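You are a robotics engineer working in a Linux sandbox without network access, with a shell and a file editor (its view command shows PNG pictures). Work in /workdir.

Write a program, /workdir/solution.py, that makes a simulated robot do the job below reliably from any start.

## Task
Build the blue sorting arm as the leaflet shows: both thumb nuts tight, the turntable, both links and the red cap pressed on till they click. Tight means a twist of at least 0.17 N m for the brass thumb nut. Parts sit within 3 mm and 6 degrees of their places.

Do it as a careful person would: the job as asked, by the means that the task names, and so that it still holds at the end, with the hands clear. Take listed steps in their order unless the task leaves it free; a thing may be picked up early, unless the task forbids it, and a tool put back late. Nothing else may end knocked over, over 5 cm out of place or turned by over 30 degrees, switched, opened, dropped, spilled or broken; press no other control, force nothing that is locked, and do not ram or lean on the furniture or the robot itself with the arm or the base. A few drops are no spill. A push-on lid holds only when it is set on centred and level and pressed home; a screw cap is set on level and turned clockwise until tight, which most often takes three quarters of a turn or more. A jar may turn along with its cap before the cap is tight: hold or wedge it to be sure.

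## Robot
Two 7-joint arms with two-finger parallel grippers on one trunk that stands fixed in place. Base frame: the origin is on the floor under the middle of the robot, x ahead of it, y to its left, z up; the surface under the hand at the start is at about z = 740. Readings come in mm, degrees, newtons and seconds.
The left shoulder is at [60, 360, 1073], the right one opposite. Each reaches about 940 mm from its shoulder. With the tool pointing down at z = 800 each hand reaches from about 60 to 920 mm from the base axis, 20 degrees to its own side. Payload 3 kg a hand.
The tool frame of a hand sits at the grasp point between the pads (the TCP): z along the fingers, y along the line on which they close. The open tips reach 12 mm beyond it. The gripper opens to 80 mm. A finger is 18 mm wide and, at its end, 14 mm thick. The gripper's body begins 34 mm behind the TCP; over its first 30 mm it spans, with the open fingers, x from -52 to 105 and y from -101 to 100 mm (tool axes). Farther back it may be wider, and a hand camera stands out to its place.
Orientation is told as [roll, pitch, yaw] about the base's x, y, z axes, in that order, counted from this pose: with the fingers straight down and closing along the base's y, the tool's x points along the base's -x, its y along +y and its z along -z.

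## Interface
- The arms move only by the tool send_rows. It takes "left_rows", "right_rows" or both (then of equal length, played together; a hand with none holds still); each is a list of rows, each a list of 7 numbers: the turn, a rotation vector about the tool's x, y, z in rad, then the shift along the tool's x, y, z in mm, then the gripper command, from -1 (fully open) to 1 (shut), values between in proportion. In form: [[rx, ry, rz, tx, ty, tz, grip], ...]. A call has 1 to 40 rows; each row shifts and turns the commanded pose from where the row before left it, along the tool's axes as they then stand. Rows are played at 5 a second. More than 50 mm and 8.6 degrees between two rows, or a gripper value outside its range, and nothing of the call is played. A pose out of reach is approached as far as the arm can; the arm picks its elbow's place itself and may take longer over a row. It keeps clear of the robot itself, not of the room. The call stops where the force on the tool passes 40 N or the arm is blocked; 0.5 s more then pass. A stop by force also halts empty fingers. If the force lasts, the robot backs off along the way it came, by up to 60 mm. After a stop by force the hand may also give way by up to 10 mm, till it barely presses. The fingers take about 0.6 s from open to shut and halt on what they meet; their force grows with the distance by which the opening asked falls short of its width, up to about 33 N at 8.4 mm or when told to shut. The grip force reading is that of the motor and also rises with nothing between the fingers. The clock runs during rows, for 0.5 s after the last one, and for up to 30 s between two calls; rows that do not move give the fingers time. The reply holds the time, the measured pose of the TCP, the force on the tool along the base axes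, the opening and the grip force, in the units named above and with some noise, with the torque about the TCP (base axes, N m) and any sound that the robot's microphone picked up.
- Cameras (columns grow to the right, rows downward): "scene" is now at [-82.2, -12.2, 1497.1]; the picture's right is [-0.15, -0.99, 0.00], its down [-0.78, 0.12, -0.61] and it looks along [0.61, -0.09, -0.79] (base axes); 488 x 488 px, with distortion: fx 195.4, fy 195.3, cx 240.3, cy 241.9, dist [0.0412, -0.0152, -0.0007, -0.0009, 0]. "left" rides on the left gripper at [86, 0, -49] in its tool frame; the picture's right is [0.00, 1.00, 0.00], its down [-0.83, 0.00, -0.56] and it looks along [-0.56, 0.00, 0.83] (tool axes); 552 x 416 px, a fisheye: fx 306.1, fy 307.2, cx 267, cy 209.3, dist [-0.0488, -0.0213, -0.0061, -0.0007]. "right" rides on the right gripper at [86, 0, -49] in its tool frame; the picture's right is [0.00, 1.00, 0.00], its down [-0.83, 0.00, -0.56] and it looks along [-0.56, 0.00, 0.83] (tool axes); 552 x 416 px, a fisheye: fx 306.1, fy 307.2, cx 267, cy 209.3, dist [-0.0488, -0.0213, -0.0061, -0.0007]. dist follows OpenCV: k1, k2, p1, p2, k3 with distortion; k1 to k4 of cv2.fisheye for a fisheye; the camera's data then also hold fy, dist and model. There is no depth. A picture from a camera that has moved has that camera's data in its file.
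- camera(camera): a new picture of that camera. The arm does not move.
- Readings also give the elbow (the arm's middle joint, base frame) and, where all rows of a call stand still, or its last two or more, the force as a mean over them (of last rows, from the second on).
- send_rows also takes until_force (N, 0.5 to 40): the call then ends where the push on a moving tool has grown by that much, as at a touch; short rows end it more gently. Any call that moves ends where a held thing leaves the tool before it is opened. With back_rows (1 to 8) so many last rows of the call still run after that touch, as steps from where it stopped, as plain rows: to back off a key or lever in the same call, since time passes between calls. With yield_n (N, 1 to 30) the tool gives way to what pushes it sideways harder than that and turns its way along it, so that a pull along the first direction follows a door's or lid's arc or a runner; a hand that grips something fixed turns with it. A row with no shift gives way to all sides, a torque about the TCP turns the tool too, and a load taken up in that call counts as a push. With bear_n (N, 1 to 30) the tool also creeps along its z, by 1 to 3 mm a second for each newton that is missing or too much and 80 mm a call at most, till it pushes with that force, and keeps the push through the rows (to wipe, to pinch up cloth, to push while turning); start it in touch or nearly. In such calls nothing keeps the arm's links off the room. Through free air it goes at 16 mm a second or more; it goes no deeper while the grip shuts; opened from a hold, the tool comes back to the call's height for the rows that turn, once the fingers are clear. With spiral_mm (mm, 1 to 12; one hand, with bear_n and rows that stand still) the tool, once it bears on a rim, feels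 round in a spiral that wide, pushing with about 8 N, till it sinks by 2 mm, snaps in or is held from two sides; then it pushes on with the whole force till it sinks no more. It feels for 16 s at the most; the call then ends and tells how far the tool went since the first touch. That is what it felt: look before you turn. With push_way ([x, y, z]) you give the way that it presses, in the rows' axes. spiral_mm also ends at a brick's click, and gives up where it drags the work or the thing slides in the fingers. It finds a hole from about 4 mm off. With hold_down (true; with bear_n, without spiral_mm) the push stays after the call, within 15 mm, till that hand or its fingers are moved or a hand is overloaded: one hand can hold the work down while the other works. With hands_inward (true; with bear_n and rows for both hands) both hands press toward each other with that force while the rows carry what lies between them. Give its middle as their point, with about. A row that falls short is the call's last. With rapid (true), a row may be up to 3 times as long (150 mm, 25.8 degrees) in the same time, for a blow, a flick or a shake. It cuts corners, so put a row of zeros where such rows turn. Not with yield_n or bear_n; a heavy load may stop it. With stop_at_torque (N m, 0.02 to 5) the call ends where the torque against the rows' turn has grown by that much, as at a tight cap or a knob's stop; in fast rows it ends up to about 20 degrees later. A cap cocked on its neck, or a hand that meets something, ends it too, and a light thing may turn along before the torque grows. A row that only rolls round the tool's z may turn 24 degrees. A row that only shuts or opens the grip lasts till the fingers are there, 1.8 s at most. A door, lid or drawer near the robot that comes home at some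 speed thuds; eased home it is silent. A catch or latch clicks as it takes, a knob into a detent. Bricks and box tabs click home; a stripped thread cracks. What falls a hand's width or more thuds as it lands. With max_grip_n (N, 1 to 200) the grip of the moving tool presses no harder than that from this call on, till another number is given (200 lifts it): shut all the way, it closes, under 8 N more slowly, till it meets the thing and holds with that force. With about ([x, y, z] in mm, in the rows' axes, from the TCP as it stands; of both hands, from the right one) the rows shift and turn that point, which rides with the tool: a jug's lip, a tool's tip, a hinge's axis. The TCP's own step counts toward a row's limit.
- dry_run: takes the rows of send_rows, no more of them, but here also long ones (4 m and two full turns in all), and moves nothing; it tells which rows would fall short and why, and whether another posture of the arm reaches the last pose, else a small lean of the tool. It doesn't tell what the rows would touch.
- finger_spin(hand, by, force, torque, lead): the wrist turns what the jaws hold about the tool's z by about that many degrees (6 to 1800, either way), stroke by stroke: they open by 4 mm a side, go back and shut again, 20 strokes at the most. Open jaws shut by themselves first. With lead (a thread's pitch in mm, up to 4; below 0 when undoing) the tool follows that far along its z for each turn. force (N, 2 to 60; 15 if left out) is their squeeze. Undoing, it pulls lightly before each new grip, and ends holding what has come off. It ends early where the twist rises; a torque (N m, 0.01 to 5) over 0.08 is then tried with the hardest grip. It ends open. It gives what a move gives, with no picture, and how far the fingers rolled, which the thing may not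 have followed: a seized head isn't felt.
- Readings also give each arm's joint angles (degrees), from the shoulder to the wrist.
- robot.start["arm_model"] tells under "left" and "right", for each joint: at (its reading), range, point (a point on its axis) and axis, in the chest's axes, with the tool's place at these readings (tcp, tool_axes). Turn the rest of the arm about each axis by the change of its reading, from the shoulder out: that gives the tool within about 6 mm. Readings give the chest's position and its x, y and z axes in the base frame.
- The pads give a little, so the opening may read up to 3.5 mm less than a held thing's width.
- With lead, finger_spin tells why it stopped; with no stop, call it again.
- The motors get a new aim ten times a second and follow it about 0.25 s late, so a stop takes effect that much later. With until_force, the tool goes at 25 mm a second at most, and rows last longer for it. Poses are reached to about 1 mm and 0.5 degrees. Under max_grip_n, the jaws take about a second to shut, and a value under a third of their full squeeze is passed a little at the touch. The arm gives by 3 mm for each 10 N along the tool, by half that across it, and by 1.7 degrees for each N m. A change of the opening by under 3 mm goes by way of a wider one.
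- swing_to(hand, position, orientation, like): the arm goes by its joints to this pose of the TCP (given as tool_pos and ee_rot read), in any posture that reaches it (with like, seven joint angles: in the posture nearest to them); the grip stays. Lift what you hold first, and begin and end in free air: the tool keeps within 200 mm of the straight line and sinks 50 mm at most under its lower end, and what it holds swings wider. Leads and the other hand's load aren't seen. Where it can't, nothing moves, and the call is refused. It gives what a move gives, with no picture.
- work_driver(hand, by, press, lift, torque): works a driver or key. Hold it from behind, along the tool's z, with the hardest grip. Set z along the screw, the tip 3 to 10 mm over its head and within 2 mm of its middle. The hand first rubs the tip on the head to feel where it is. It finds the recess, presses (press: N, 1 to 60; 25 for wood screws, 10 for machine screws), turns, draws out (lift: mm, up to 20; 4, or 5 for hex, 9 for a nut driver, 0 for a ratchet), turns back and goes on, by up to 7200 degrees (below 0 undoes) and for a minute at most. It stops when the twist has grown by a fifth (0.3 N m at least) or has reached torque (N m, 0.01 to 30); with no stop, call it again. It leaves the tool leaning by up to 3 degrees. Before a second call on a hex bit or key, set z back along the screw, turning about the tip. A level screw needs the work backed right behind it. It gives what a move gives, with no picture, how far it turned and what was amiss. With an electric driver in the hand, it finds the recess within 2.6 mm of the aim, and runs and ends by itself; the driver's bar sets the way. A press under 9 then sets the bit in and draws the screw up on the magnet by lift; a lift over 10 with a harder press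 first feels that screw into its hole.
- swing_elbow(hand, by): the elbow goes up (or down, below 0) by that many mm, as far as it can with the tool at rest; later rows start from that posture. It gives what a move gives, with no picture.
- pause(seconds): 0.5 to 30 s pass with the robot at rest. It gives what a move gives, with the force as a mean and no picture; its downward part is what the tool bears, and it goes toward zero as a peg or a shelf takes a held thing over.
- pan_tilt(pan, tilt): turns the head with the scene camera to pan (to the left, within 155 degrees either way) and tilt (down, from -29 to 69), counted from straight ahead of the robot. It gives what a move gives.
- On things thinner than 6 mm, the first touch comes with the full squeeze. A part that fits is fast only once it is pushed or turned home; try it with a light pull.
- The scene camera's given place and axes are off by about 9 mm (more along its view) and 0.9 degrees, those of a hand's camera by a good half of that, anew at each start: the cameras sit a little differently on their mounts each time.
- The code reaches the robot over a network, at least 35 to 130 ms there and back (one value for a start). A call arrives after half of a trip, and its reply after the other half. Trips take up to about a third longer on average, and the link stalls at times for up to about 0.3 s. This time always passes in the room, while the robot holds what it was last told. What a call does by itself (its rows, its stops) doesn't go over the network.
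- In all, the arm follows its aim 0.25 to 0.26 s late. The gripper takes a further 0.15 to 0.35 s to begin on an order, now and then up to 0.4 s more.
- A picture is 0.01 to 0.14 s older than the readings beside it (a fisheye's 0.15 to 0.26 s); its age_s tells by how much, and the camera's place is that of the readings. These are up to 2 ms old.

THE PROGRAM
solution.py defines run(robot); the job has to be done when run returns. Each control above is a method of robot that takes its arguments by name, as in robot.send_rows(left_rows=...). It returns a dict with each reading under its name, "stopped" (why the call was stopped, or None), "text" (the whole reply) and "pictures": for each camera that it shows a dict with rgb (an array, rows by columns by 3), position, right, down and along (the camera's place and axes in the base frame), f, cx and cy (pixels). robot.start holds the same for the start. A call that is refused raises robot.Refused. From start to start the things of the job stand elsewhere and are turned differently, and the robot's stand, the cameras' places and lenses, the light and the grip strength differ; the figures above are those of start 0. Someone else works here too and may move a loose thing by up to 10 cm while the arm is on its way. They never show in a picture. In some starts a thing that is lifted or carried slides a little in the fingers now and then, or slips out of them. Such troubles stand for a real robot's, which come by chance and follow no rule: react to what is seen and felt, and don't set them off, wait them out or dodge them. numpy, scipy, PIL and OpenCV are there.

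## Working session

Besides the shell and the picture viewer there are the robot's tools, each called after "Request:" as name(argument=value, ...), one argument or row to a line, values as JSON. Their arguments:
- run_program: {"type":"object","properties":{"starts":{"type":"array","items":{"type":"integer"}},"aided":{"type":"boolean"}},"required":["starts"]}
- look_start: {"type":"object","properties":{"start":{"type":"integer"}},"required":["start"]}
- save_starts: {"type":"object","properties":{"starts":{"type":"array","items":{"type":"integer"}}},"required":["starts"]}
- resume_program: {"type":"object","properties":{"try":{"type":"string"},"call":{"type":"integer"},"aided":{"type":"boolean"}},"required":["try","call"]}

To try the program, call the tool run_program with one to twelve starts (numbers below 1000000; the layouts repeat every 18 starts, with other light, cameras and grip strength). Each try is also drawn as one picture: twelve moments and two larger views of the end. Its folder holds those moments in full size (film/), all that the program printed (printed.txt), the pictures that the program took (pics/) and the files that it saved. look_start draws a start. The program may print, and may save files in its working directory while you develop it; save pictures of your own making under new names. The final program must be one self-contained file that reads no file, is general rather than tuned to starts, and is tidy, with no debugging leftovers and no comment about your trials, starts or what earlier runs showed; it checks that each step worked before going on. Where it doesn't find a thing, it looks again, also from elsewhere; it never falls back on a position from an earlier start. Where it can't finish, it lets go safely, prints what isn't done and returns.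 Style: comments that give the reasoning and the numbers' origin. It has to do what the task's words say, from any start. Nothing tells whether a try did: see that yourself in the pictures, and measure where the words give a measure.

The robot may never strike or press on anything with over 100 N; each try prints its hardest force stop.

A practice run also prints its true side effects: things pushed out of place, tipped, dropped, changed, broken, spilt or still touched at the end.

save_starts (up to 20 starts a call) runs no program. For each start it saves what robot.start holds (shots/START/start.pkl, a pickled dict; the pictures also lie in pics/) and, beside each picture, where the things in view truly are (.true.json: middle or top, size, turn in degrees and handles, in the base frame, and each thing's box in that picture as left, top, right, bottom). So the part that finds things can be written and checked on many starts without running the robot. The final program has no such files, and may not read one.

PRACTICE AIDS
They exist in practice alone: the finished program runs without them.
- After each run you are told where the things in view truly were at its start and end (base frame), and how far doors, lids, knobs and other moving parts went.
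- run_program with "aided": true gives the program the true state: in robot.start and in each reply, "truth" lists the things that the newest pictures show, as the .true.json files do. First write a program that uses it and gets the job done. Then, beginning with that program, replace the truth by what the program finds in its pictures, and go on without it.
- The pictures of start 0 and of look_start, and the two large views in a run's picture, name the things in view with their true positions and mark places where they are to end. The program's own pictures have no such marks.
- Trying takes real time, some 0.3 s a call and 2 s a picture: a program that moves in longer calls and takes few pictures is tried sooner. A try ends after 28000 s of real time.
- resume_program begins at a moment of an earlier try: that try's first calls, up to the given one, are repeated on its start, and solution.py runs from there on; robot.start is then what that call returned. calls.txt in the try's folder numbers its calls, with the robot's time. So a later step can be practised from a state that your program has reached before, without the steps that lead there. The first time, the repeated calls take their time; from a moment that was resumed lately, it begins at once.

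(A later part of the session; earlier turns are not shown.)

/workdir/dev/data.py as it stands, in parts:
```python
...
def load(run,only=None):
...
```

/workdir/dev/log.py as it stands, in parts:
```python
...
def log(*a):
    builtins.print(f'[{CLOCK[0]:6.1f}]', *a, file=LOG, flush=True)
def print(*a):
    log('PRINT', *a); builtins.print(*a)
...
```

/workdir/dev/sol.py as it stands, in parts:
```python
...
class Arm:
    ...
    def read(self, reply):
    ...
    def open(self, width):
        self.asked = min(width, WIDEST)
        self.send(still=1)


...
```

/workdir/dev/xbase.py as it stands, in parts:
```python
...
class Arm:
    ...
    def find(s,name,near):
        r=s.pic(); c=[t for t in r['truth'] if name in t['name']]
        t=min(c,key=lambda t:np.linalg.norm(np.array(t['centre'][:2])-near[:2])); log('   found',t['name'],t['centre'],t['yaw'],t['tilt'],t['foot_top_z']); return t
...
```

```bash
cd /workdir && ls runs/028_start21 | head; sed -n 474,495p runs/028_start21/calls.txt | cut -c1-250; for s in 22 23 24 26 28 29 30 33 34 35 25; do echo "--- $s"; awk '/== (right|left) link/{c=1} /== electro/{c=0} c' runs/028_start$s/log.txt | grep "take \|snap\|pressed click\|seated.*click" | cut -c1-170 | head -12; done
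```

```text
calls.txt
film
film.png
log.txt
pics
printed.txt
shots.pkl
solution.py
474 960.0 s send_rows
475 960.3 s camera
476 962.5 s send_rows
477 963.8 s send_rows
478 965.0 s send_rows
479 966.3 s send_rows
480 967.6 s send_rows
481 969.5 s send_rows
482 971.0 s send_rows
483 972.6 s send_rows
484 974.0 s send_rows
485 975.5 s send_rows
486 976.8 s send_rows
487 977.8 s send_rows
488 978.9 s send_rows
489 980.1 s send_rows
490 981.4 s send_rows
491 984.3 s send_rows
492 984.5 s dry_run
493 985.8 s send_rows
494 985.9 s camera
495 988.0 s send_rows
--- 22
[1084.2]   take right w 6.0 tcp [-0.  0. 60.] tilt 0 yaw -1 cost 2.8 home
[1109.2]       #527 {'until_force': 7} [ 670.4 -143.   896.4] F [ 1.4 -1.8  1.8] o 5.9  HEARD snap 
[1110.6]   pressed click [-0.2  1.4 -0.1  0.1 -0.1  0.3]
[1132.3]   take left w 6.0 tcp [-0.  0. 60.] tilt 0 yaw -0 cost 1.8 home
[1380.1]   take left w 6.0 tcp [-0.  0. 60.] tilt 1 yaw -1 cost 1.8 home
[1428.8]       #734 {'until_force': 7} [668.1 -49.9 895.8] F [-1.5  5.6  5.4] o 5.5  HEARD snap 
[1431.5]   pressed click [-0.5 -1.  -0.6 -0.4 -0.1  0. ]
--- 23
[1245.1]   take left w 6.0 tcp [ 0.  0. 60.] tilt 0 yaw -0 cost 1.7 home
[1261.4]   take left w 6.0 tcp [ 0.  0. 60.] tilt 0 yaw -1 cost 1.7 home
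[1393.4]   take left w 6.0 tcp [ 0.  0. 60.] tilt 0 yaw 1 cost 1.7 home
[1516.1]   take left w 6.0 tcp [ 0.  0. 60.] tilt 0 yaw 1 cost 1.7 home
[1546.9]       #835 {'until_force': 7} [669.1   8.2 896.5] F [ 0.9 -2.8  3. ] o 5.5  HEARD snap 
[1548.3]   pressed click [ 0.4  0.   0.2 -0.1 -0.  -0. ]
[1564.9]   take left w 6.0 tcp [ 0.  0. 60.] tilt 0 yaw 0 cost 1.7 home
[1678.3]   take left w 6.0 tcp [-0. -0. 60.] tilt 0 yaw 1 cost 1.7 home
[1789.8]   take left w 6.0 tcp [ 0. -0. 60.] tilt 1 yaw 1 cost 1.7 home
[1856.2]       #1060 {'until_force': 7} [669.3 101.4 896.1] F [-0.5  2.4  3.8] o 5.4  HEARD snap 
[1857.6]   pressed click [ 0.5 -0.6  0.3  0.1 -0.1  0. ]
--- 24
[ 974.8]   take left w 6.0 tcp [ 0.  0. 60.] tilt 1 yaw -0 cost 1.8 home
[1002.4]       #449 {'until_force': 7} [619.1 -44.  895.2] F [ 0.6 -2.1  3.5] o 5.5  HEARD snap 
[1003.8]   pressed click [-0.1  0.4 -0.3  0.1 -0.   0.1]
[1020.6]   take left w 6.0 tcp [ 0.  0. 60.] tilt 0 yaw -2 cost 1.7 home
[1041.3]       #479 {'until_force': 7} [617.3  52.3 896. ] F [0.6 2.  3.3] o 5.4  HEARD snap 
[1042.7]   pressed click [ 0.2 -1.2 -0.3 -0.1  0.2 -0.1]
--- 26
[ 960.8]   take left w 6.0 tcp [ 0.  0. 60.] tilt 1 yaw -0 cost 1.8 home
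[ 995.2]       #468 {'until_force': 7} [619.7 -92.1 894.4] F [ 1.  -2.4  0.6] o 5.4  HEARD snap 
[ 996.6]   pressed click [-0.2  1.3 -0.   0.   0.  -0. ]
[1014.3]   take left w 6.0 tcp [ 0.  0. 60.] tilt 0 yaw -0 cost 1.8 home
[1038.6]       #503 {'until_force': 7} [621.1   1.6 894.3] F [0.  4.8 4. ] o 5.6  HEARD snap 
[1043.1]   pressed click [ 0.3  0.2 -0.6 -0.3 -0.  -0.2]
--- 28
[ 963.5]   take left w 6.0 tcp [-0.  0. 60.] tilt 0 yaw 0 cost 1.8 home
[ 997.3]       #481 {'until_force': 7} [668.3 -43.4 895.7] F [ 0.3 -1.3  3.4] o 5.7  HEARD snap 
[ 998.7]   pressed click [-0.6  0.7 -0.2  0.3  0.1  0.1]
[1020.2]   take left w 6.0 tcp [ 0. -0. 60.] tilt 1 yaw -0 cost 1.7 home
[1143.6]   take left w 6.0 tcp [ 0.  0. 60.] tilt 0 yaw 0 cost 1.7 home
[1660.8]   take left w 6.0 tcp [-0.  0. 60.] tilt 0 yaw 1 cost 1.7 home
[2155.3]   take left w 6.0 tcp [ 0.  0. 60.] tilt 0 yaw -0 cost 1.7 home
[2218.5]       #1097 {'until_force': 7} [668.3  50.8 896. ] F [-1.   2.1  0.9] o 5.2 stopped in row 4 (left hand): touch HEARD snap 
[2219.8]   pressed click [ 0.2 -1.4 -0.  -0.2  0.   0.2]
--- 29
[ 993.8]   take right w 6.0 tcp [ 0.  0. 60.] tilt 1 yaw 0 cost 1.8 home
[1082.7]       #535 {'until_force': 7} [ 617.9 -191.9  894.2] F [ 0.3 -2.2  2.9] o 5.7  HEARD snap 
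[1084.0]   pressed click [-0.5  0.6 -0.5 -0.1 -0.  -0.1]
[1099.9]   take left w 6.0 tcp [ 0.  0. 60.] tilt 0 yaw 0 cost 1.8 home
[1271.5]   take left w 6.0 tcp [ 0. -0. 60.] tilt 0 yaw 1 cost 1.8 home
[1806.4]   take left w 6.0 tcp [-0.  0. 60.] tilt 0 yaw -29 cost 1.7 home
[1929.4]   take left w 6.0 tcp [ 0. -0. 60.] tilt 0 yaw -0 cost 1.8 home
[2116.7]   take left w 6.0 tcp [ 0.  0. 60.] tilt 0 yaw 2 cost 1.8 home
[2168.4]       #1158 {'until_force': 7} [618.  -98.8 895.9] F [-1.5  3.4  3.1] o 5.6  HEARD snap 
[2169.8]   pressed click [-0.5 -0.8  0.2 -0.2  0.1  0.1]
--- 30
[1128.3]   take right w 6.0 tcp [ 0.  0. 60.] tilt 0 yaw 1 cost 1.7 home
[1150.9]       #530 {'until_force': 3} [ 620.1 -193.4  894.8] F [-0.4 -1.1  1. ] o 5.3  HEARD snap 
[1150.9]   seated short -2.4 click [-0.3  2.7 -0.1  0.3  0.1  0.3]
[1152.1]   pressed click [ 0.3 -0.  -0.3 -0.3 -0.1 -0.2]
[1174.8]   take left w 6.0 tcp [ 0. -0. 60.] tilt 1 yaw 1 cost 1.8 home
[1210.8]       #570 {'until_force': 7} [618.3 -97.7 895.2] F [0.6 2.6 2.9] o 5.6  HEARD snap 
[1212.2]   pressed click [ 0.1 -0.7 -0.5 -0.2  0.  -0.3]
--- 33
[ 908.5]   take left w 6.0 tcp [ 0. -0. 60.] tilt 0 yaw -0 cost 1.8 home
[ 962.1]       #457 {'until_force': 7} [618.6 -92.3 896.4] F [-0.2 -1.9  2.7] o 5.7  HEARD snap 
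[ 963.5]   pressed click [-0.1  0.7 -0.1  0.1 -0.   0. ]
[ 979.8]   take left w 6.0 tcp [ 0.  0. 60.] tilt 1 yaw -0 cost 1.8 home
[ 988.1]   take left w 6.0 tcp [ 0.  0. 60.] tilt 0 yaw 0 cost 1.8 home
[1014.4]       #498 {'until_force': 7} [620.3   2.8 896.5] F [-0.2  2.8  3.6] o 5.4  HEARD snap 
[1015.8]   pressed click [ 0.3 -0.9  0.2 -0.2 -0.  -0.2]
--- 34
[1058.2]   take left w 6.0 tcp [ 0.  0. 60.] tilt 0 yaw 0 cost 1.8 home
[1089.0]       #528 {'until_force': 7} [570.5 -41.  896.4] F [ 0.5 -3.5  4.2] o 5.5  HEARD snap 
[1091.5]   pressed click [-0.2  0.6 -0.7  0.3 -0.1 -0.2]
[1108.4]   take left w 6.0 tcp [ 0.  0. 60.] tilt 1 yaw 0 cost 1.8 home
[1568.5]   take left w 6.0 tcp [ 0. -0. 60.] tilt 1 yaw 2 cost 1.8 home
[1977.0]   take left w 6.0 tcp [ 0.  0. 60.] tilt 0 yaw 0 cost 1.8 home
[2026.2]       #1003 {'until_force': 7} [567.8  53.8 895.9] F [1.3 1.7 2. ] o 5.9  HEARD snap 
[2027.6]   pressed click [-0.1 -1.  -0.4 -0.   0.3 -0.4]
--- 35
[1073.9]   take right w 6.0 tcp [-0.  0. 60.] tilt 0 yaw -0 cost 2.9 home
[1109.8]       #562 {'until_force': 7} [ 668.7 -144.5  895.4] F [-1.3 -2.6  2.2] o 5.7  HEARD snap 
[1111.2]   pressed click [-0.4  0.7 -0.5  0.1  0.1 -0.5]
[1132.6]   take left w 6.0 tcp [ 0.  0. 60.] tilt 1 yaw 0 cost 1.8 home
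[1256.2]   take left w 6.0 tcp [ 0.  0. 60.] tilt 0 yaw -2 cost 1.8 home
[1388.4]   take left w 6.0 tcp [-0.  0. 60.] tilt 0 yaw -2 cost 1.8 home
[1509.9]   take left w 6.0 tcp [ 0.  0. 60.] tilt 0 yaw -2 cost 1.8 home
[1632.8]   take left w 6.0 tcp [ 0.  0. 60.] tilt 0 yaw -0 cost 1.8 home
[1666.3]       #978 {'until_force': 7} [671.3 -49.8 897.5] F [0.6 1.9 2.5] o 5.6 stopped in row 4 (left hand): touch HEARD snap 
[1667.7]   pressed click [-0.1 -1.3  0.7 -0.3 -0.2 -0. ]
--- 25
[1133.8]   take left w 6.0 tcp [ 0.  0. 60.] tilt 1 yaw 0 cost 1.8 home
[1242.0]   take left w 6.0 tcp [ 0. -0. 60.] tilt 0 yaw 1 cost 1.8 home
[1353.7]   take left w 6.0 tcp [ 0.  0. 60.] tilt 0 yaw 1 cost 1.8 home
[1362.1]   take left w 6.0 tcp [ 0.  0. 60.] tilt 0 yaw 0 cost 1.8 home
[1504.4]   take left w 6.0 tcp [ 0.  0. 60.] tilt 0 yaw 2 cost 1.8 home
[1513.8]   take left w 6.0 tcp [ 0.  0. 60.] tilt 0 yaw 1 cost 1.8 home
[1522.6]   take left w 6.0 tcp [-0. -0. 60.] tilt 0 yaw 0 cost 1.8 home
```

```bash
cd /workdir && cat dev/x1.py dev/x2.py; ls runs | tr '\n' ' '; cat runs/024*/log.txt | cut -c1-200 | head -70
```

```text
def tell(job, arm, what):
    out = arm.robot.camera(camera=arm.side)
    B = job.room.base.pose[:3, 3]
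    log(what, 'tool', (arm.pose[:3, 3] - B).round(1), 'F', arm.force, 'T', arm.torque * 100, 'o', arm.opening, 'CLICK' if arm.clicked else '',
        [(t['name'][-6:], (np.array(t['centre']) - B.round()).tolist(), t['tilt'], t['yaw'], t['foot_top_z']) for t in out['truth'] if any(w in t['name'] for w in ('link', 'small', 'side')) and -70 < t['centre'][1] - B[1] < 0])
def experiment(job):
    room = job.room; arm = room.arms[0]; part = arm.part; other = room.arms[1]
    job.eyes.measure_hold(arm)
    home = room.goal(part) @ inv(arm.hold); way = Y
    home = shift(-0.5, 0, 1.8) @ home
    arm.glide(shift(-9 * way) @ home, 5); arm.settle(shift(-9 * way) @ home); tell(job, arm, 'entry')
    arm.glide(shift(2 * way) @ home, 2, until_force=3); tell(job, arm, 'glide')
    for f in (8, 13):
        if arm.clicked: return
        arm.bear(way, f); tell(job, arm, f'bear {f}')
    if arm.clicked: return
    target = room.goal(part) @ shift(0, 0, 9)
    job.eyes.look(other, apply(target, 10 * np.vstack([np.eye(3), -np.eye(3)])), 150)
    hole = target[:3, 3]
    for a in (0, 2, 4, 6, -2, -4):
        arm.glide(spin(X, a, hole) @ shift(5 * way) @ home, 2); tell(job, arm, f'rock {a}')
        if arm.clicked: return
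    for d in (-1, -2, -3):
        arm.glide(shift(0, 5, d) @ home, 2); tell(job, arm, f'down {d}')
        if arm.clicked: return
def tell(job, arm, what):
    out = arm.robot.camera(camera=arm.side)
    log(what, 'tool', p6(arm.pose @ POINTING_DOWN), 'F', arm.force, 'Tz %.2f' % arm.torque[2], 'o', arm.opening,
        [(t['centre'], t['tilt'], t['yaw']) for t in out['truth'] if 'nut' in t['name'] and t['centre'][2] > 790])
def experiment(job):
    room = job.room; arm = room.arms[1]; arm.asked = 32.5
    tool = arm.pose @ shift(BACK * Z)
    arm.glide(tool @ shift(-4 * Z), 5, until_force=4); arm.settle(tool @ shift(-4 * Z), 1.0); arm.glide(tool, 2, until_force=4); arm.settle(tool)
    tell(job, arm, 'start')
    for k in range(4):
        out = arm.robot.finger_spin(hand=arm.side, by=1080, torque=TIGHT, lead=PITCH, force=30); arm.read(out)
        tell(job, arm, k)
        if arm.stopped: break
    arm.aim = arm.pose; arm.open(0); arm.send(still=3); tell(job, arm, 'shut')
    for k in range(14):
        arm.send([arm.aim @ spin(Z, 3)], still=3); tell(job, arm, 'roll')
        if abs(arm.torque[2]) > 0.7: break
002_start1 003_start0 004_start0 005_start1 006_start1 007_start18 007_start20 007_start21 007_start22 007_start23 007_start24 007_start25 007_start26 008_start1 009_start1 010_start1 011_start1 012_start1 013_start1 014_start1 015_start1 016_start19 017_start36 017_start38 017_start40 017_start41 017_start43 017_start46 017_start47 017_start48 017_start52 017_start53 018_start19 018_start20 018_start26 019_start19 020_start18 020_start21 020_start22 020_start23 020_start24 020_start25 020_start27 020_start28 020_start32 020_start33 020_start34 020_start35 021_start23 021_start25 021_start28 021_start34 022_start18 023_start18 024_start18 025_start35 026_start35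 027_start19 028_start21 028_start22 028_start23 028_start24 028_start25 028_start26 028_start28 028_start29 028_start30 028_start33 028_start34 028_start35 [1198.9]   hold v0 0.96 change [-1.3  0.2 -0.7  0.2 -0.9 -0.2] err [ 0.5  0.5 -0. ] tilt 2/90 yaw -0/90
[1201.0] entry tool [ -1.8 -59.9 149. ] F [-0.1  0.1  0. ] T [2. 2. 3.] o 5.4  [(' plate', [0.0, -31.0, 86.0], 0, -90.0, [805.0, 863.0]), (' servo', [0.0, -34.0, 89.0], 90, 0.0, [823.0, 852.0]), ('d l
[1203.3] glide tool [ -2.  -48.  149.3] F [ 0.4 -1.5 -0.5] T [-6. -4. -1.] o 5.4  [(' plate', [0.0, -29.0, 86.0], 5, -90.0, [805.0, 864.0]), (' servo', [-1.0, -31.0, 90.0], 85, 0.0, [822.0, 855.0]), (
[1204.8]       #573 {'bear_n': 8} [ 567.9 -139.2  898.4] F [-0.8 -4.7  0.2] o 5.9   
[1204.8] bear 8 tool [ -1.7 -44.6 150.3] F [-0.3 -3.7 -0.3] T [-25.   4.  -3.] o 5.9  [(' plate', [0.0, -28.0, 87.0], 7, -90.0, [806.0, 864.0]), (' servo', [-1.0, -29.0, 91.0], 83, 0.0, [822.0, 856.0]
[1206.3]       #575 {'bear_n': 13} [ 567.  -135.5  899.3] F [ 1.4 -9.7 -0.1] o 5.8   
[1206.3] bear 13 tool [ -2.6 -40.9 151.2] F [ 0.7 -7.8  0.4] T [-52.  -2.  -1.] o 5.8  [(' plate', [-1.0, -27.0, 87.0], 9, -90.0, [806.0, 864.0]), (' servo', [-1.0, -28.0, 91.0], 81, 0.0, [822.0, 857.
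[1208.2]       #577 {} [ 568.5 -138.4  897.3] F [-0.3 -7.7  0.9] o 5.9  HEARD snap 
[1208.2] rock 0 tool [ -1.1 -43.8 149.2] F [-1.8 -6.8  1.2] T [-48.  10.   4.] o 5.9 CLICK [(' plate', [0.0, -28.0, 87.0], 6, -90.0, [805.0, 864.0]), (' servo', [0.0, -30.0, 90.0], 85, 0.0, [822.0, 85
[1208.2] end, cpu 1 pictures 1
```

```bash
cd /workdir && awk '/== left thumb/{c=1} /== right link/{c=0} c' runs/028_start21/log.txt | cut -c1-190 | head -90; grep "verify" runs/028_start21/log.txt | tail -12 | cut -c1-190
```

```text
[ 225.2] == left thumb nut #140
[ 238.4]   measure v28 left thumb nut True 0.70 [547.4 157.6 748.   -0.    0.  135. ] err [ 0.4  0.6 -0.9] tilt 0/0 yaw 135/262
[ 238.4]   take left w 24.5 tcp [-0.   0.  15.4] tilt 0 yaw -45 cost 1.3 home
[ 256.7]   taken o 24.1 miss [-0.3 -0.  -0.   0.   0.1  0. ]
[ 259.4]   hold v30 [0.85] change [ 0.7  0.2 -1.1  0.   0.5 -0. ] err [-0.   1.3 -0.2] tilt 0/0 yaw 90/217
[ 259.4]   seat at [569.9  60.9 804.    0.   -0.   90. ] tilt 0 #160
[ 264.3]       #163 {'until_force': 3} [570.1  60.8 823.9] F [0.4 0.7 0.4] o 24.4 stopped in row 4 (left hand): touch  
[ 265.7]       #164 {'bear_n': 6} [570.1  61.3 818.4] F [-2.5  4.2  2.3] o 23.9   
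[ 265.7]   seated short 0.1  [ 0.8 -0.4  0.1  0.3  0.1 -0.1]
[ 274.6]   verify v32 True 0.85 [ 0.2  0.5  6.5  0.4  1.3 -0. ] err [-0.1  0.7 -0.1] tilt 1/0 yaw 0/215 base [569.7   5.3   0.1]
[ 352.2]       #184 {'by': 1080} [569.4  61.6 815.3] F [-0.2  0.1  0.4] o 37.7   1070.0
[ 411.8]       #185 {'by': 1080} [569.1  61.7 814.4] F [0.4 1.  1.1] o 35.6   900.0
[ 434.4]       #186 {'by': 1080} [569.2  61.8 814.4] F [-0.1  0.3 -0.2] o 35.6 the twist at the wrist rose to the torque asked for  71.0
[ 442.6]   verify v35 True 0.85 [ 0.7  0.   0.4 -1.2 -1.5  0. ] err [ 0.3 -0.5 -0.2] tilt 2/0 yaw 0/-61 base [569.2   5.5   0.3]
[ 442.6] == right thumb nut #193
[ 450.4]   measure v37 right thumb nut True 0.70 [411.2   8.3 748.3  -0.    4.3 158.6] err [ 0.7  0.5 -0.6] tilt 4/0 yaw 159/254
[ 450.4]   take left w 24.5 tcp [ 2.1 -0.  17.1] tilt 19 yaw -21 cost 3.0 home
[ 456.3]       shown red cap 0.25 180
[ 466.6]   taken o 24.4 miss [ 0.8  0.  -0.8  0.  -0.1 -0. ]
[ 480.1]   hold v40 [0.77, 0.77, 0.77] change [ 0.4  0.5 -0.4  0.   4.5 -0. ] err [ 0.4  0.6 -0.3] tilt 4/4 yaw 120/216
[ 480.1]   seat at [569.5 -50.7 804.    0.    0.  120.3] tilt 15 #217
[ 488.6]       #222 {'until_force': 3} [568.6 -49.8 825.4] F [ 1.4 -0.5  0.7] o 24.4 stopped in row 4 (left hand): touch  
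[ 490.0]       #223 {'bear_n': 6} [569.2 -50.  819.4] F [1.6 1.1 5.3] o 24.4   
[ 490.0]   seated short -0.9  [-0.5 -0.6 -0.9 -0.2  0.1 -0.1]
[ 504.0]   verify v42 True 0.87 [ 0.2  0.1  6.5  1.3  1.8 -0. ] err [-0.5  0.8 -0.4] tilt 2/0 yaw 0/217 base [569.    6.    0.2]
[ 577.9]       #242 {'by': 1080} [568.8 -51.2 815.3] F [-0.3  0.2 -0.3] o 37.7   1070.0
[ 597.8]       #243 {'by': 1080} [568.8 -51.1 815.5] F [-0.4  0.5 -0.1] o 35.8 the twist at the wrist rose to the torque asked for  1.0
[ 606.3]   verify v45 True 0.88 [ 0.7 -0.4  3.7 -1.2 -0.9  0. ] err [ 0.1  0.  -0.2] tilt 1/0 yaw -0/250 base [568.8   5.4  -0.1]
[ 606.3] == turntable #250
[ 619.6]   measure v47 turntable True 0.78 [ 419.  -157.   748.2   -0.2   -0.2    0.7] err [-0.1  0.1 -0.8] tilt 0/0 yaw 1/181
[ 619.6]   take left w 56.0 tcp [-0.  0. 13.] tilt 0 yaw -89 cost 1.8 home
[ 636.0]       #265 {'until_force': 4} [ 419.  -157.6  761.4] F [0.3 0.1 0.1] o 63.8 stopped in row 4 (left hand): touch  
[ 641.9]   taken o 55.4 miss [ 0.7  0.   0.3 -0.  -0.   0. ]
[ 645.4]   hold v49 [0.76] change [ 0.1  0.4 -0.7  0.3  0.1 -0.2] err [0.2 0.1 0.3] tilt 0/0 yaw -180/180
[ 645.4]   seat at [ 569.6    5.2  799.     0.     0.  -179.9] tilt 0 #271
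[ 650.4]       #274 {'until_force': 3} [569.9   4.2 816.9] F [-0.4  0.8  0.2] o 55.4 stopped in row 4 (left hand): touch  
[ 651.9]       #275 {'bear_n': 6} [569.5   4.1 812.7] F [-2.1  1.6  4.3] o 55.4   
[ 651.9]   seated short 1.0  [-0.3  0.4  1.   0.4  0.2  0. ]
[ 653.4]       #276 {'bear_n': 8} [569.5   3.9 812.3] F [-3.1  1.5  6.6] o 55.4   
[ 654.9]       #277 {'bear_n': 13} [569.6   4.  812.4] F [-4.   3.7 12.3] o 55.4  HEARD snap 
[ 654.9]   pressed click [-0.4  0.5  0.7  0.4  0.1  0. ]
[ 668.2]   verify v51 True 0.83 [ 0.5  1.1  1.  -1.6  0.   0.4] err [-0.3  0.3 -1. ] tilt 1/2 yaw 0/180 base [568.3   5.    0.1]
[ 668.2] == right side plate #288
[ 680.2]   measure v53 right side plate True 0.62 [629.9 250.2 748.7  -0.6   0.3   0.1] err [ 0.   0.5 -0.5] tilt 1/0 yaw 0/0
[ 680.2]   take left w 48.0 tcp [ 0.  0. 42.] tilt 1 yaw -90 cost 0.9 home
[ 693.7]   taken o 47.6 miss [ 0.1  0.   0.1 -0.   0.2  0. ]
[ 697.2]   hold v55 [0.72] change [ 0.1  0.5 -0.3 -0.7 -1.   0.3] err [0.1 0.3 0.2] tilt 1/1 yaw 0/0
[ 697.2]   seat at [569.2 -25.9 805.    0.    0.    0.4] tilt 0 #305
[ 703.3]       #308 {'until_force': 3} [568.8 -27.3 848.4] F [0.6 0.6 0.8] o 47.4 stopped in row 10 (left hand): touch  
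[ 704.8]       #309 {'bear_n': 6} [568.8 -27.3 848.3] F [-1.9  1.7  5.9] o 47.4   
[ 704.8]   seated short 1.5  [-0.1 -0.8  1.5  0.2 -0.   0.1]
[ 717.9]   verify v57 True 0.62 [ 0.6  1.2  2.1 -1.7  0.1 -0.1] err [-0.2  0.4 -0.2] tilt 2/2 yaw -0/0 base [568.4   5.6  -0. ]
[ 717.9] == left side plate #320
[ 727.1]   measure v59 left side plate True 0.75 [629.7 305.6 749.    0.6   0.2  -0.1] err [-0.2  0.3 -0.3] tilt 1/0 yaw -0/0
[ 727.1]   take left w 48.0 tcp [ 0. -0. 38.] tilt 1 yaw -90 cost 0.6 home
[ 742.1]   taken o 47.8 miss [-1.1  0.   0.2  0.  -0.3  0. ]
[ 745.4]   hold v61 [0.76] change [ 0.2  0.3 -0.6 -0.3 -1.4 -0.2] err [ 0.4  0.  -0. ] tilt 2/1 yaw 0/0
[ 745.4]   seat at [568.6  38.5 805.    0.    0.    0.4] tilt 0 #337
[ 751.7]       #340 {'until_force': 3} [568.4  38.8 843. ] F [ 0.6 -1.   0.8] o 47.8 stopped in row 11 (left hand): touch  
[ 751.7]   seated short 0.4  [-0.  -0.3  0.4  0.   0.2  0.1]
[ 761.1]   verify v63 True 0.70 [-0.1  1.3 -0.7 -1.4  1.  -0.2] err [ 0.5 -0.1 -1.8] tilt 1/2 yaw -0/0 base [568.4   5.    0. ]
[ 761.1] == right small servo #349
[ 769.4]   measure v65 right small servo True 0.80 [ 549.7  220.1  748.6   -0.1   -0.2 -179.7] err [-0.2  0.6 -0.2] tilt 0/90 yaw -180/90
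[ 769.4]   take left w 13.0 tcp [  0.  -19.5  20. ] tilt 0 yaw -90 cost 2.4 home
[ 783.7]   taken o 12.6 miss [-0.6  0.   0.4  0.   0.1 -0. ]
[ 787.5]   hold v67 [0.6] change [ 0.3  0.1 -0.8  0.2  0.5  0.4] err [-0.   0.4 -0.5] tilt 1/90 yaw 179/89
[ 787.5]   seat at [568.4 -25.6 823.    0.    0.  180. ] tilt 0 #366
[ 796.5]       #369 {'until_force': 3} [568.6  -5.4 844.3] F [0.  0.4 0.9] o 12.6 stopped in row 24 (left hand): touch  
[ 798.0]       #370 {'bear_n': 6} [568.9  -5.7 843.9] F [-1.2 -0.2  6.6] o 12.6   
[ 798.0]   seated short 1.5  [-0.7 -0.1  1.5  0.1  0.1 -0.1]
[ 812.7]   verify v69 True 0.78 [-1.1 -1.8  2.2  2.2  0.   0.7] err [ 0.4  0.6 -0.4] tilt 2/88 yaw -179/90 base [568.6   5.1   0. ]
[ 812.7] == left small servo #381
[ 823.9]   measure v71 left small servo True 0.82 [549.3 295.5 748.9  -0.1   0.    0.2] err [-0.7 -0.   0.2] tilt 0/90 yaw 0/-90
[ 823.9]   take left w 13.0 tcp [  0. -17.  22.] tilt 0 yaw -90 cost 2.0 home
[ 838.7]   taken o 12.8 miss [-0.1  0.  -0.   0.  -0.1 -0. ]
[ 842.2]   hold v73 [0.67] change [ 0.9  0.3 -1.1 -0.   0.1  0.6] err [0.4 1.3 0.3] tilt 0/90 yaw -1/270
[ 842.2]   seat at [568.5  38.7 823.    0.    0.   -0. ] tilt 0 #402
[ 851.0]       #408 {'until_force': 3} [568.   21.2 884.4] F [ 0.8 -0.5 -0.1] o 12.8 stopped in row 3 (left hand): touch  
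[ 852.5]       #409 {'bear_n': 6} [568.2  21.1 874.5] F [ 0.5  0.7 -0.1] o 12.8   
[ 856.9]       #410 {'until_force': 3} [568.2  21.2 844.8] F [0.8 0.7 0.5] o 12.8 stopped in row 18 (left hand): touch  
[ 856.9]   seated short 0.9  [-0.3  0.3  0.9 -0.1  0.4 -0.1]
[ 866.8]   verify v75 True 0.80 [-0.5  1.5  0.3 -2.5 -0.  -0.3] err [-0.2  0.4 -0.3] tilt 2/92 yaw -0/-90 base [568.7   5.1   0.1]
[ 866.8] == bridge #419
[ 877.7]   measure v77 bridge True 0.65 [ 405.6 -244.3  748.7   -0.3    0.6   90.6] err [-0.4 -0.2  0.2] tilt 1/0 yaw 91/-89
[ 877.7]   take left w 10.0 tcp [-0.  0. 20.] tilt 1 yaw -179 cost 0.9 home
[ 903.3]   taken o 9.4 miss [-0.4 -0.  -0.3 -0.  -0.1 -0. ]
[ 907.8]   hold v79 [0.78] change [ 0.6  0.2  0.2  0.5 -0.2  0. ] err [ 0.8  0.4 -0.8] tilt 0/1 yaw 0/0
[ 907.8]   seat at [568.8   7.3 852.    0.    0.    0.4] tilt 0 #443
[ 913.9]       #446 {'until_force': 3} [569.4   6.5 873.7] F [-0.1  0.6  1.1] o 9.4 stopped in row 9 (left hand): touch  
[ 915.4]       #447 {'bear_n': 6} [569.7   5.6 873. ] F [-0.8 -0.7  5.7] o 9.4   
[ 866.8]   verify v75 True 0.80 [-0.5  1.5  0.3 -2.5 -0.  -0.3] err [-0.2  0.4 -0.3] tilt 2/92 yaw -0/-90 base [568.7   5.1   0.1]
[ 931.0]   verify v81 True 0.84 [ 1.7  3.1  1.7 -1.8 -2.3  0.3] err [ 0.7  0.1 -0.7] tilt 3/2 yaw 0/0 base [568.9   5.2   0. ]
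[1079.1]   verify v91 True 0.82 [-1.3 -2.3  2.3  1.4  0.1 -1.5] err [-0.1  0.8 -0.3] tilt 1/88 yaw 178/90 base [568.2   6.   -0.1]
[1217.4]   verify v101 True 0.78 [-1.1 -2.3  2.4  1.7 -0.5 -1.3] err [-0.9  0.5 -0.2] tilt 2/88 yaw 179/90 base [568.4   6.6  -0.2]
[1344.6]   verify v111 True 0.80 [-1.6 -2.2  2.2  1.7  1.4 -1.1] err [ 0.2  0.3 -0.4] tilt 2/88 yaw 179/90 base [568.3   7.4  -0.1]
[1472.6]   verify v121 True 0.78 [-1.5 -2.4  2.4  1.6  1.1 -0.8] err [ 0.1  0.1 -0.3] tilt 2/88 yaw 179/90 base [568.2   8.1  -0.1]
[1606.8]   verify v131 True 0.76 [-0.8 -2.1  2.3  1.5  0.3 -0.7] err [-0.2  0.8 -0.3] tilt 1/88 yaw 179/90 base [568.4   9.2   0. ]
[1744.1]   verify v141 True 0.76 [-1.6 -1.9  2.4  1.4  1.6  0.2] err [-0.5  0.4 -0.1] tilt 2/88 yaw -180/90 base [568.6   9.9   0.1]
[1882.1]   verify v151 True 0.80 [-0.9 -2.3  2.2  1.6  1.  -0.4] err [-0.3  0.4 -0.3] tilt 2/88 yaw 180/90 base [568.3  10.6   0.1]
[2021.9]   verify v161 True 0.77 [-1.1 -2.7  2.5  0.7  0.6 -0.5] err [-1.   0.6 -0. ] tilt 1/88 yaw 180/90 base [568.2  11.6   0.2]
[2167.0]   verify v171 True 0.81 [-0.8 -2.5  2.4  1.4  0.7 -0.4] err [-0.   0.3 -0.1] tilt 2/88 yaw -180/90 base [568.4  12.2   0.4]
[2306.0]   verify v184 True 0.72 [ 0.1 -2.3  2.8  1.2  0.7  1.1] err [-1.1 -0.1  0.2] tilt 1/88 yaw -178/90 base [568.2  13.    0.4]
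```

View /workdir/runs/028_start21/film.png

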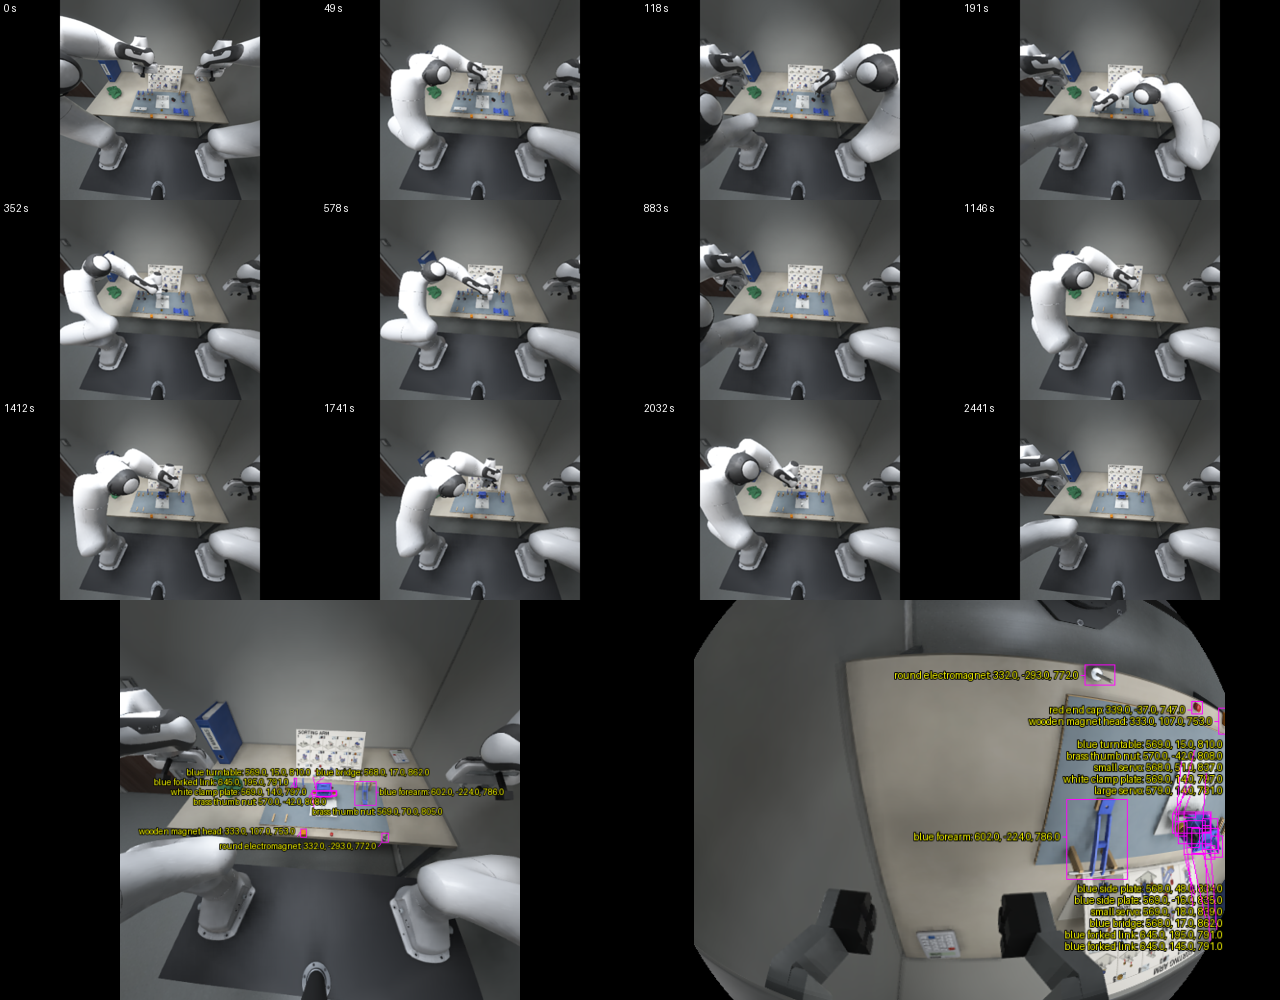

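```bash
cd /workdir && awk '/== large servo/{c=1} /== left thumb/{c=0} c' runs/028_start21/log.txt | cut -c1-190; cat > dev/tr.py <<'P'
"""truth history: python3 dev/tr.py RUN word[,word] from to"""
import sys,pickle,numpy as np
S=pickle.load(open(f'/workdir/runs/{sys.argv[1]}/shots.pkl','rb')); W=sys.argv[2].split(','); last={}
for i in range(int(sys.argv[3]),min(int(sys.argv[4]),len(S))):
    s=S[i]; B=s['poses'][0]; B=np.r_[B[:2,3].round(),749] if B is not None else np.zeros(3)
    row=[(t['name'].split()[-1],(np.array(t['centre'])-B).astype(int).tolist(),t['tilt'],int(t['yaw']),[int(z-749) for z in t['foot_top_z']]) for t in s['truth'] or [] if any(w in t['name'] for w in W) and (len(sys.argv)>5 or np.abs(np.array(t['centre'])-B)[:2].max()<125)]
    print(i,s['call'],s['tag'].split('/')[0][:8],*row)
P
python3 dev/tr.py 028_start21 large,clamp,nut 19 47; echo; python3 dev/tr.py 028_start26 large,clamp,nut 20 47 | awk 'NR%3==0'
```

```text
[ 108.5] == large servo #64
[ 114.7]   measure v16 large servo True 0.70 [ 565.6 -111.   748.     0.     0.  -131.2] err [ 0.   0.4 -1.2] tilt 0/0 yaw -131/229
[ 114.7]   take right w 20.0 tcp [10.  0. 30.] tilt 0 yaw 49 cost 0.7 home
[ 131.3]   taken o 19.7 miss [-0.3 -0.  -0.1  0.   0.3  0. ]
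[ 136.9]   hold v18 [0.64] change [-1.   0.   0.2 -0.6 -2.  -0.7] err [-0.7  0.3 -0.9] tilt 2/0 yaw 1/0
[ 136.9]   seat at [569.7   5.3 757.   -0.    0.    0. ] tilt 0 #81
[ 142.1]       #84 {'until_force': 3} [581.2   4.7 799.3] F [-0.3  0.5  0.1] o 19.7 stopped in row 5 (right hand): touch  
[ 143.6]       #85 {'bear_n': 6} [581.3   4.7 799.3] F [-1.3 -0.5  7. ] o 19.7   
[ 148.1]       #86 {'bear_n': 6, 'spiral_mm': 3} [580.3   4.4 786.2] F [-0.1 -1.3  0.8] o 19.7 stopped in row 4 (right hand): it sank and bears again, or is held fro  
[ 148.1]   seated short -0.9  [-1.5 -0.2 -0.5  1.5  2.1  1.4]
[ 159.6]   verify v20 True 0.73 [ 0.5 -0.  -0.6 -0.1  0.4  0.1] err [ 0.1  0.2 -1.7] tilt 0/0 yaw 0/0 base [569.5   5.1   0.1]
[ 159.6] == clamp plate #95
[ 172.2]   measure v22 clamp plate True 0.85 [415.  240.1 755.8  -0.3  -0.8  -0. ] err [-0.1  0.1 -0.7] tilt 1/0 yaw -0/0
[ 172.2]   take right w 36.0 tcp [ 0.  0. 14.] tilt 1 yaw 90 cost 2.3 home
[ 197.2]   taken o 35.7 miss [ 0.1  0.  -0.1  0.  -0.1 -0. ]
[ 201.3]   hold v24 [0.8] change [-0.3  0.  -1.  -0.3 -0.6 -0.1] err [ 0.2  0.2 -0.7] tilt 1/0 yaw -180/0
[ 201.3]   seat at [ 569.5    5.1  793.     0.     0.  -179.9] tilt 0 #122
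[ 210.8]       #128 {'until_force': 3} [569.2   5.6 814.2] F [ 1.1 -0.6  0.3] o 35.7 stopped in row 8 (right hand): touch  
[ 212.3]       #129 {'bear_n': 6} [569.6   5.6 807.1] F [0.6 0.1 5.1] o 35.7   
[ 212.3]   seated short 1.2  [-0.2 -0.5  1.2  0.4  0.  -0.2]
[ 225.2]   verify v26 True 0.76 [-0.2  0.5  1.9 -1.7  0.1 -0.1] err [ 0.7 -0.5 -0.5] tilt 2/2 yaw -0/0 base [569.8   5.   -0. ]
19 92 look ('servo', [10, 0, 32], 0, -90, [8, 55])
20 95 look ('servo', [10, 0, 32], 0, -90, [8, 55])
21 102 look ('servo', [11, 0, 32], 0, -90, [8, 55])
22 105 look ('servo', [11, 0, 32], 0, -90, [8, 55])
23 112 reach_fo ('servo', [11, 0, 32], 0, -90, [8, 55])
24 122 measure_ ('servo', [11, 0, 32], 0, -90, [8, 55]) ('plate', [0, 1, 92], 0, -90, [89, 94])
25 137 look ('servo', [11, 0, 32], 0, -90, [8, 55]) ('plate', [0, 1, 48], 2, -90, [44, 53])
26 140 look ('servo', [11, 0, 32], 0, -90, [8, 55]) ('plate', [0, 1, 48], 2, -90, [44, 53])
27 145 look ('servo', [10, 0, 32], 0, -90, [8, 55]) ('plate', [-1, 1, 48], 2, -90, [44, 53])
28 148 look ('servo', [10, 0, 32], 0, -90, [8, 55]) ('plate', [-1, 1, 48], 2, -90, [44, 53])
29 151 reach_fo ('servo', [10, 0, 32], 0, -90, [8, 55]) ('plate', [-1, 1, 48], 2, -90, [44, 53])
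30 160 measure_ ('servo', [10, 0, 32], 0, -90, [8, 55]) ('plate', [-1, 1, 48], 2, -90, [44, 53]) ('nut', [0, 56, 95], 0, 127, [88, 102])
31 170 look ('servo', [10, 0, 32], 0, -90, [8, 55]) ('plate', [-1, 1, 48], 2, -90, [44, 53]) ('nut', [0, 56, 62], 0, 125, [55, 69])
32 173 look ('servo', [10, 0, 32], 0, -90, [8, 55]) ('plate', [-1, 1, 48], 2, -90, [44, 53]) ('nut', [0, 56, 62], 0, 125, [55, 69])
33 176 reach_fo ('servo', [10, 0, 32], 0, -90, [8, 55]) ('plate', [-1, 1, 48], 2, -90, [44, 53]) ('nut', [0, 56, 62], 0, 125, [55, 69])
34 190 look ('servo', [10, 1, 32], 0, -89, [8, 55]) ('plate', [-1, 1, 48], 2, -90, [44, 52]) ('nut', [-1, 57, 56], 0, -151, [49, 63])
35 193 look ('servo', [10, 1, 32], 0, -89, [8, 55]) ('plate', [-1, 1, 48], 2, -90, [44, 52]) ('nut', [-1, 57, 56], 0, -151, [49, 63])
36 198 look ('servo', [11, 1, 32], 0, -89, [8, 55]) ('plate', [0, 1, 48], 2, -90, [44, 52]) ('nut', [0, 57, 56], 0, -151, [49, 63])
37 201 look ('servo', [11, 1, 32], 0, -89, [8, 55]) ('plate', [0, 1, 48], 2, -90, [44, 52]) ('nut', [0, 57, 56], 0, -151, [49, 63])
38 204 reach_fo ('servo', [11, 1, 32], 0, -89, [8, 55]) ('plate', [0, 1, 48], 2, -90, [44, 52]) ('nut', [0, 57, 56], 0, -151, [49, 63])
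39 212 measure_ ('servo', [11, 1, 32], 0, -89, [8, 55]) ('plate', [0, 1, 48], 2, -90, [44, 52]) ('nut', [-1, -55, 96], 4, 126, [88, 104]) ('nut', [0, 57, 56], 0, -151, [49, 63])
40 215 look ('servo', [11, 1, 32], 0, -89, [8, 55]) ('plate', [0, 1, 48], 2, -90, [44, 52]) ('nut', [-1, -55, 96], 4, 126, [88, 104]) ('nut', [0, 57, 56], 0, -151, [49, 63])
41 231 look ('servo', [11, 0, 32], 0, -89, [8, 55]) ('plate', [0, 1, 48], 2, -90, [44, 52]) ('nut', [1, -56, 62], 0, 127, [55, 69]) ('nut', [0, 56, 56], 0, -152, [49, 63])
42 236 look ('servo', [11, 0, 32], 0, -89, [8, 55]) ('plate', [0, 1, 48], 2, -90, [44, 52]) ('nut', [1, -56, 62], 0, 127, [55, 69]) ('nut', [0, 56, 56], 0, -152, [49, 63])
43 239 reach_fo ('servo', [11, -1, 32], 0, -89, [8, 55]) ('plate', [0, 0, 48], 2, -90, [44, 52]) ('nut', [1, -57, 62], 0, 127, [55, 69]) ('nut', [0, 55, 56], 0, -152, [49, 63])
44 247 look ('servo', [10, -1, 32], 0, -90, [8, 55]) ('plate', [-1, -1, 48], 2, -90, [44, 52]) ('nut', [0, -57, 59], 0, 160, [52, 66]) ('nut', [0, 55, 56], 0, -152, [49, 63])
45 250 look ('servo', [10, -1, 32], 0, -90, [8, 55]) ('plate', [-1, -1, 48], 2, -90, [44, 52]) ('nut', [0, -57, 59], 0, 160, [52, 66]) ('nut', [0, 55, 56], 0, -152, [49, 63])
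46 255 look ('servo', [10, 0, 32], 0, -90, [8, 55]) ('plate', [-1, 0, 48], 2, -90, [44, 52]) ('nut', [0, -56, 59], 0, 160, [52, 66]) ('nut', [0, 56, 56], 0, -152, [49, 63])

22 106 look ('servo', [10, 0, 32], 0, -90, [8, 55]) ('nut', [108, 37, 7], 0, -141, [0, 14])
25 115 reach_fo ('servo', [10, 0, 32], 0, -90, [8, 55]) ('nut', [108, 37, 7], 0, -141, [0, 14])
28 139 look ('servo', [10, 0, 32], 0, -90, [8, 55]) ('plate', [-1, 0, 48], 2, -90, [44, 53]) ('nut', [108, 37, 7], 0, -141, [0, 14])
31 150 reach_fo ('servo', [11, 0, 32], 0, -90, [8, 55]) ('plate', [0, 0, 48], 2, -90, [44, 53]) ('nut', [109, 37, 7], 0, -141, [0, 14])
34 173 look ('servo', [10, 0, 32], 0, -90, [8, 55]) ('plate', [0, 0, 48], 2, -90, [44, 53]) ('nut', [0, 57, 62], 0, -100, [55, 69])
37 191 look ('servo', [10, 0, 32], 0, -90, [8, 55]) ('plate', [0, 0, 47], 0, -90, [44, 49]) ('nut', [0, 57, 56], 0, -123, [49, 63])
40 204 reach_fo ('servo', [9, 0, 32], 0, -90, [8, 55]) ('plate', [-1, 0, 47], 0, -90, [44, 49]) ('nut', [-1, 57, 56], 0, -123, [49, 63])
43 227 look ('servo', [9, 0, 32], 0, -90, [8, 55]) ('plate', [-1, 0, 47], 0, -90, [44, 49]) ('nut', [0, -55, 62], 0, 156, [55, 69]) ('nut', [-1, 57, 56], 0, -123, [49, 63])
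46 246 look ('servo', [9, 0, 32], 0, -90, [8, 55]) ('plate', [-1, 0, 47], 0, -90, [44, 49]) ('nut', [-1, -56, 56], 0, 130, [49, 63]) ('nut', [-1, 56, 56], 0, -123, [49, 63])
```

```bash
cd /workdir && cat > dev/q1.py <<'P'
import sys,pickle,glob,numpy as np,re
for d in sorted(glob.glob('/workdir/runs/02[08]_*')+glob.glob('/workdir/runs/019_*')):
    S=pickle.load(open(d+'/shots.pkl','rb')); L=open(d+'/log.txt').read().splitlines()
    i=next((k for k,l in enumerate(L) if '== clamp' in l),None); j=next((k for k,l in enumerate(L) if '== left thumb' in l),None)
    if j is None: continue
    seat=[re.sub(' +',' ',l.split(']',1)[1]) for l in L[i:j] if 'seated' in l or 'verify' in l or 'hold' in l]
    hist=[]
    for s in S:
        for t in s['truth'] or []:
            if 'clamp' in t['name'] and 790<t['centre'][2]<800:
                n=sum('nut' in u['name'] and 800<u['centre'][2]<809.5 for u in s['truth'])
                h=(t['tilt'],int(t['foot_top_z'][1]-749))
                if not hist or hist[-1][1:]!=h: hist.append((n,*h))
    print(d[-11:],hist,seat[-3][seat[-3].find('change'):][:42],'|',seat[-2][7:55],'|',seat[-1][20:58])
P
python3 dev/q1.py
```

```text
019_start19 [(0, 0, 49)] change [ 0. 0.1 -0.1 -0.3 -0.2 -0. ] err [ |  True [ 0.9 0.5 0.4 -0.6 -0.1 0.5] | 3 [ 0.1 0.8 0.2 -0. 0.4 0.3] err [-0.3
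020_start18 [(0, 0, 49)] change [ 0.1 0. -0. -0. -0.1 0. ] err [0.1 |  True [ 0.8 0.1 0.4 -0.3 -0.2 -0.4] | 9 [ 0.7 -0.1 0.4 0.1 0.5 -0.1] err [-0
020_start21 [(0, 0, 49)] change [ 0.5 -0.3 -0.2 -0.3 -0.7 0.3] err  |  True [ 0.3 0.4 0.5 -0.4 0.2 0.5] | 2 [0. 0.5 0.6 0. 1.7 0.7] err [-0.3 -0
020_start22 [(0, 0, 49)] change [ 0. 0.5 -0.8 0.4 -0.7 0.4] err [0. |  True [ 0.6 0. 0.7 -0. -0.1 0. ] | 0 [ 0.1 -0. 0.5 -0.2 0.1 0.2] err [-0.
020_start24 [(0, 0, 49)] change [ 0.2 0.2 -0.9 0.2 -0.1 0.1] err [  |  True [-0.4 0.8 0.6 -0.3 -0.3 -0.1] | 9 [-0.2 0.5 0.1 0.1 -0.5 -0.1] err [ 0
020_start27 [(0, 0, 49)] change [ 0.7 -0.1 -0.5 0.4 0.4 -0.1] err [ |  True [-0.7 0. 0.6 -0.2 -0.2 -0.3] | 8 [ 0.5 0. -0.2 0.5 0.2 -0.4] err [ 0.
020_start32 [(0, 0, 49)] change [ 0.2 0.3 -0.6 0.3 -0.1 -0. ] err [ |  True [ 0.5 0.3 1. -0.3 0.2 0.1] | 3 [ 0.6 -0.2 0.8 -0.1 -1.1 -0.1] err [
020_start34 [(0, 0, 49)] change [ 0. -0.1 -0.2 -0.3 0. 0. ] err [0. |  True [-0.1 -0.4 0.5 -0. 0.2 -0.1] | 4 [ 0.1 -0.1 0.6 0.1 -0.4 -0.1] err [-
020_start35 [(0, 0, 49)] change [ 0. 0.1 -0.3 -0. -0.4 0.2] err [ 0 |  True [ 0. 0.1 0.9 -0. -0. -0.1] | 3 [-0. -0.1 0.6 0.1 -0.4 -0.1] err [-0
028_start21 [(0, 2, 53), (1, 2, 52)] change [-0.3 0. -1. -0.3 -0.6 -0.1] err [  |  short 1.2 [-0.2 -0.5 1.2 0.4 0. -0.2] | 6 [-0.2 0.5 1.9 -1.7 0.1 -0.1] err [ 0
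028_start22 [(0, 0, 49)] change [ 0.2 0.3 -0.8 -0.1 -0.6 -0.1] err  |  short 0.6 [ 0.6 -0.2 0.6 -0.2 0.1 -0.2] | 5 [ 0.9 -0.6 0.6 -0. -0.5 -0.3] err [ 
028_start23 [(0, 0, 49)] change [-0.3 0.2 -0. 0.2 -0.4 0. ] err [ 0 |  short -0.3 [ 1.5 -0.5 -0.3 0.4 0.5 -0.1] | 6 [ 1. -0.1 0.2 0.3 0.3 -0.1] err [-0.
028_start24 [(0, 0, 49)] change [ 0.2 0.4 -0.5 -0. -0. 0.1] err [0. |  short -0.2 [-0.2 -1.1 -0.2 -0.4 0.6 -0.1] | 1 [-0.1 0.6 -0. -0.1 -0.9 -0.2] err [ 
028_start25 [(0, 0, 49)] change [ 0.3 -0.1 0.7 -0. -0.6 0. ] err [  |  short 0.0 [-0.7 0.2 0. -0.1 0.3 0.1] | 5 [ 0.5 -0.4 0.3 -0.1 1.5 0.3] err [ 0
028_start26 [(0, 2, 53), (1, 0, 49)] change [-0.1 0.1 -0.2 -0.1 -0. -0.2] err [ |  short 1.0 [0.4 0.3 1. 0.1 0.1 0.3] | 4 [-0.2 -0.2 2.2 1.6 -0.2 -0. ] err [ 
028_start28 [(0, 0, 49)] change [ 0.1 0.3 -0.7 -0. -0.1 0.3] err [  |  short 0.2 [-0.7 0.1 0.2 0.3 0.1 0.2] | 4 [ 0.3 -0.6 0.3 0.1 0.1 0.2] err [-0.
028_start29 [(0, 0, 49)] change [ 0.3 0.2 -0.6 -0.2 -0.2 0.1] err [ |  short 0.4 [ 0.1 0. 0.4 -0. 0.2 -0. ] | 5 [-0.2 -0.8 0.7 0. 1.1 0.1] err [-0.5
028_start30 [(0, 0, 49)] change [ 0.5 0.1 -0.8 0.6 -0. -0. ] err [  |  short -0.1 [ 0.2 -0.2 -0.1 0.1 -0.1 -0. ] | 2 [-0.2 -0.9 1.1 0.2 0.4 -0.1] err [-0
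028_start33 [(0, 0, 49)] change [-0.3 0. -0.3 0.1 -0.1 -0.1] err [  |  short 0.4 [-0.5 -0.5 0.5 -0.2 0.1 0.1] | 0 [-0.3 -0.4 -0. -0. 0.5 0.1] err [-0.
028_start34 [(0, 0, 49)] change [ 0.6 -0.1 -0.6 -0.4 -0.4 0.2] err  |  short 0.6 [-0.6 0.2 0.6 -0.2 -0. -0. ] | 6 [0.7 0.1 0.9 0. 0.5 0.3] err [0.3 0.
028_start35 [(0, 0, 49)] change [ 0.1 0.4 -0.5 0.5 -0.6 0.2] err [  |  short 0.2 [ 1. 0.4 0.2 -0. 0.1 -0.5] | 5 [ 1.1 0.3 0. -0. -0.2 -0.1] err [-0.
```

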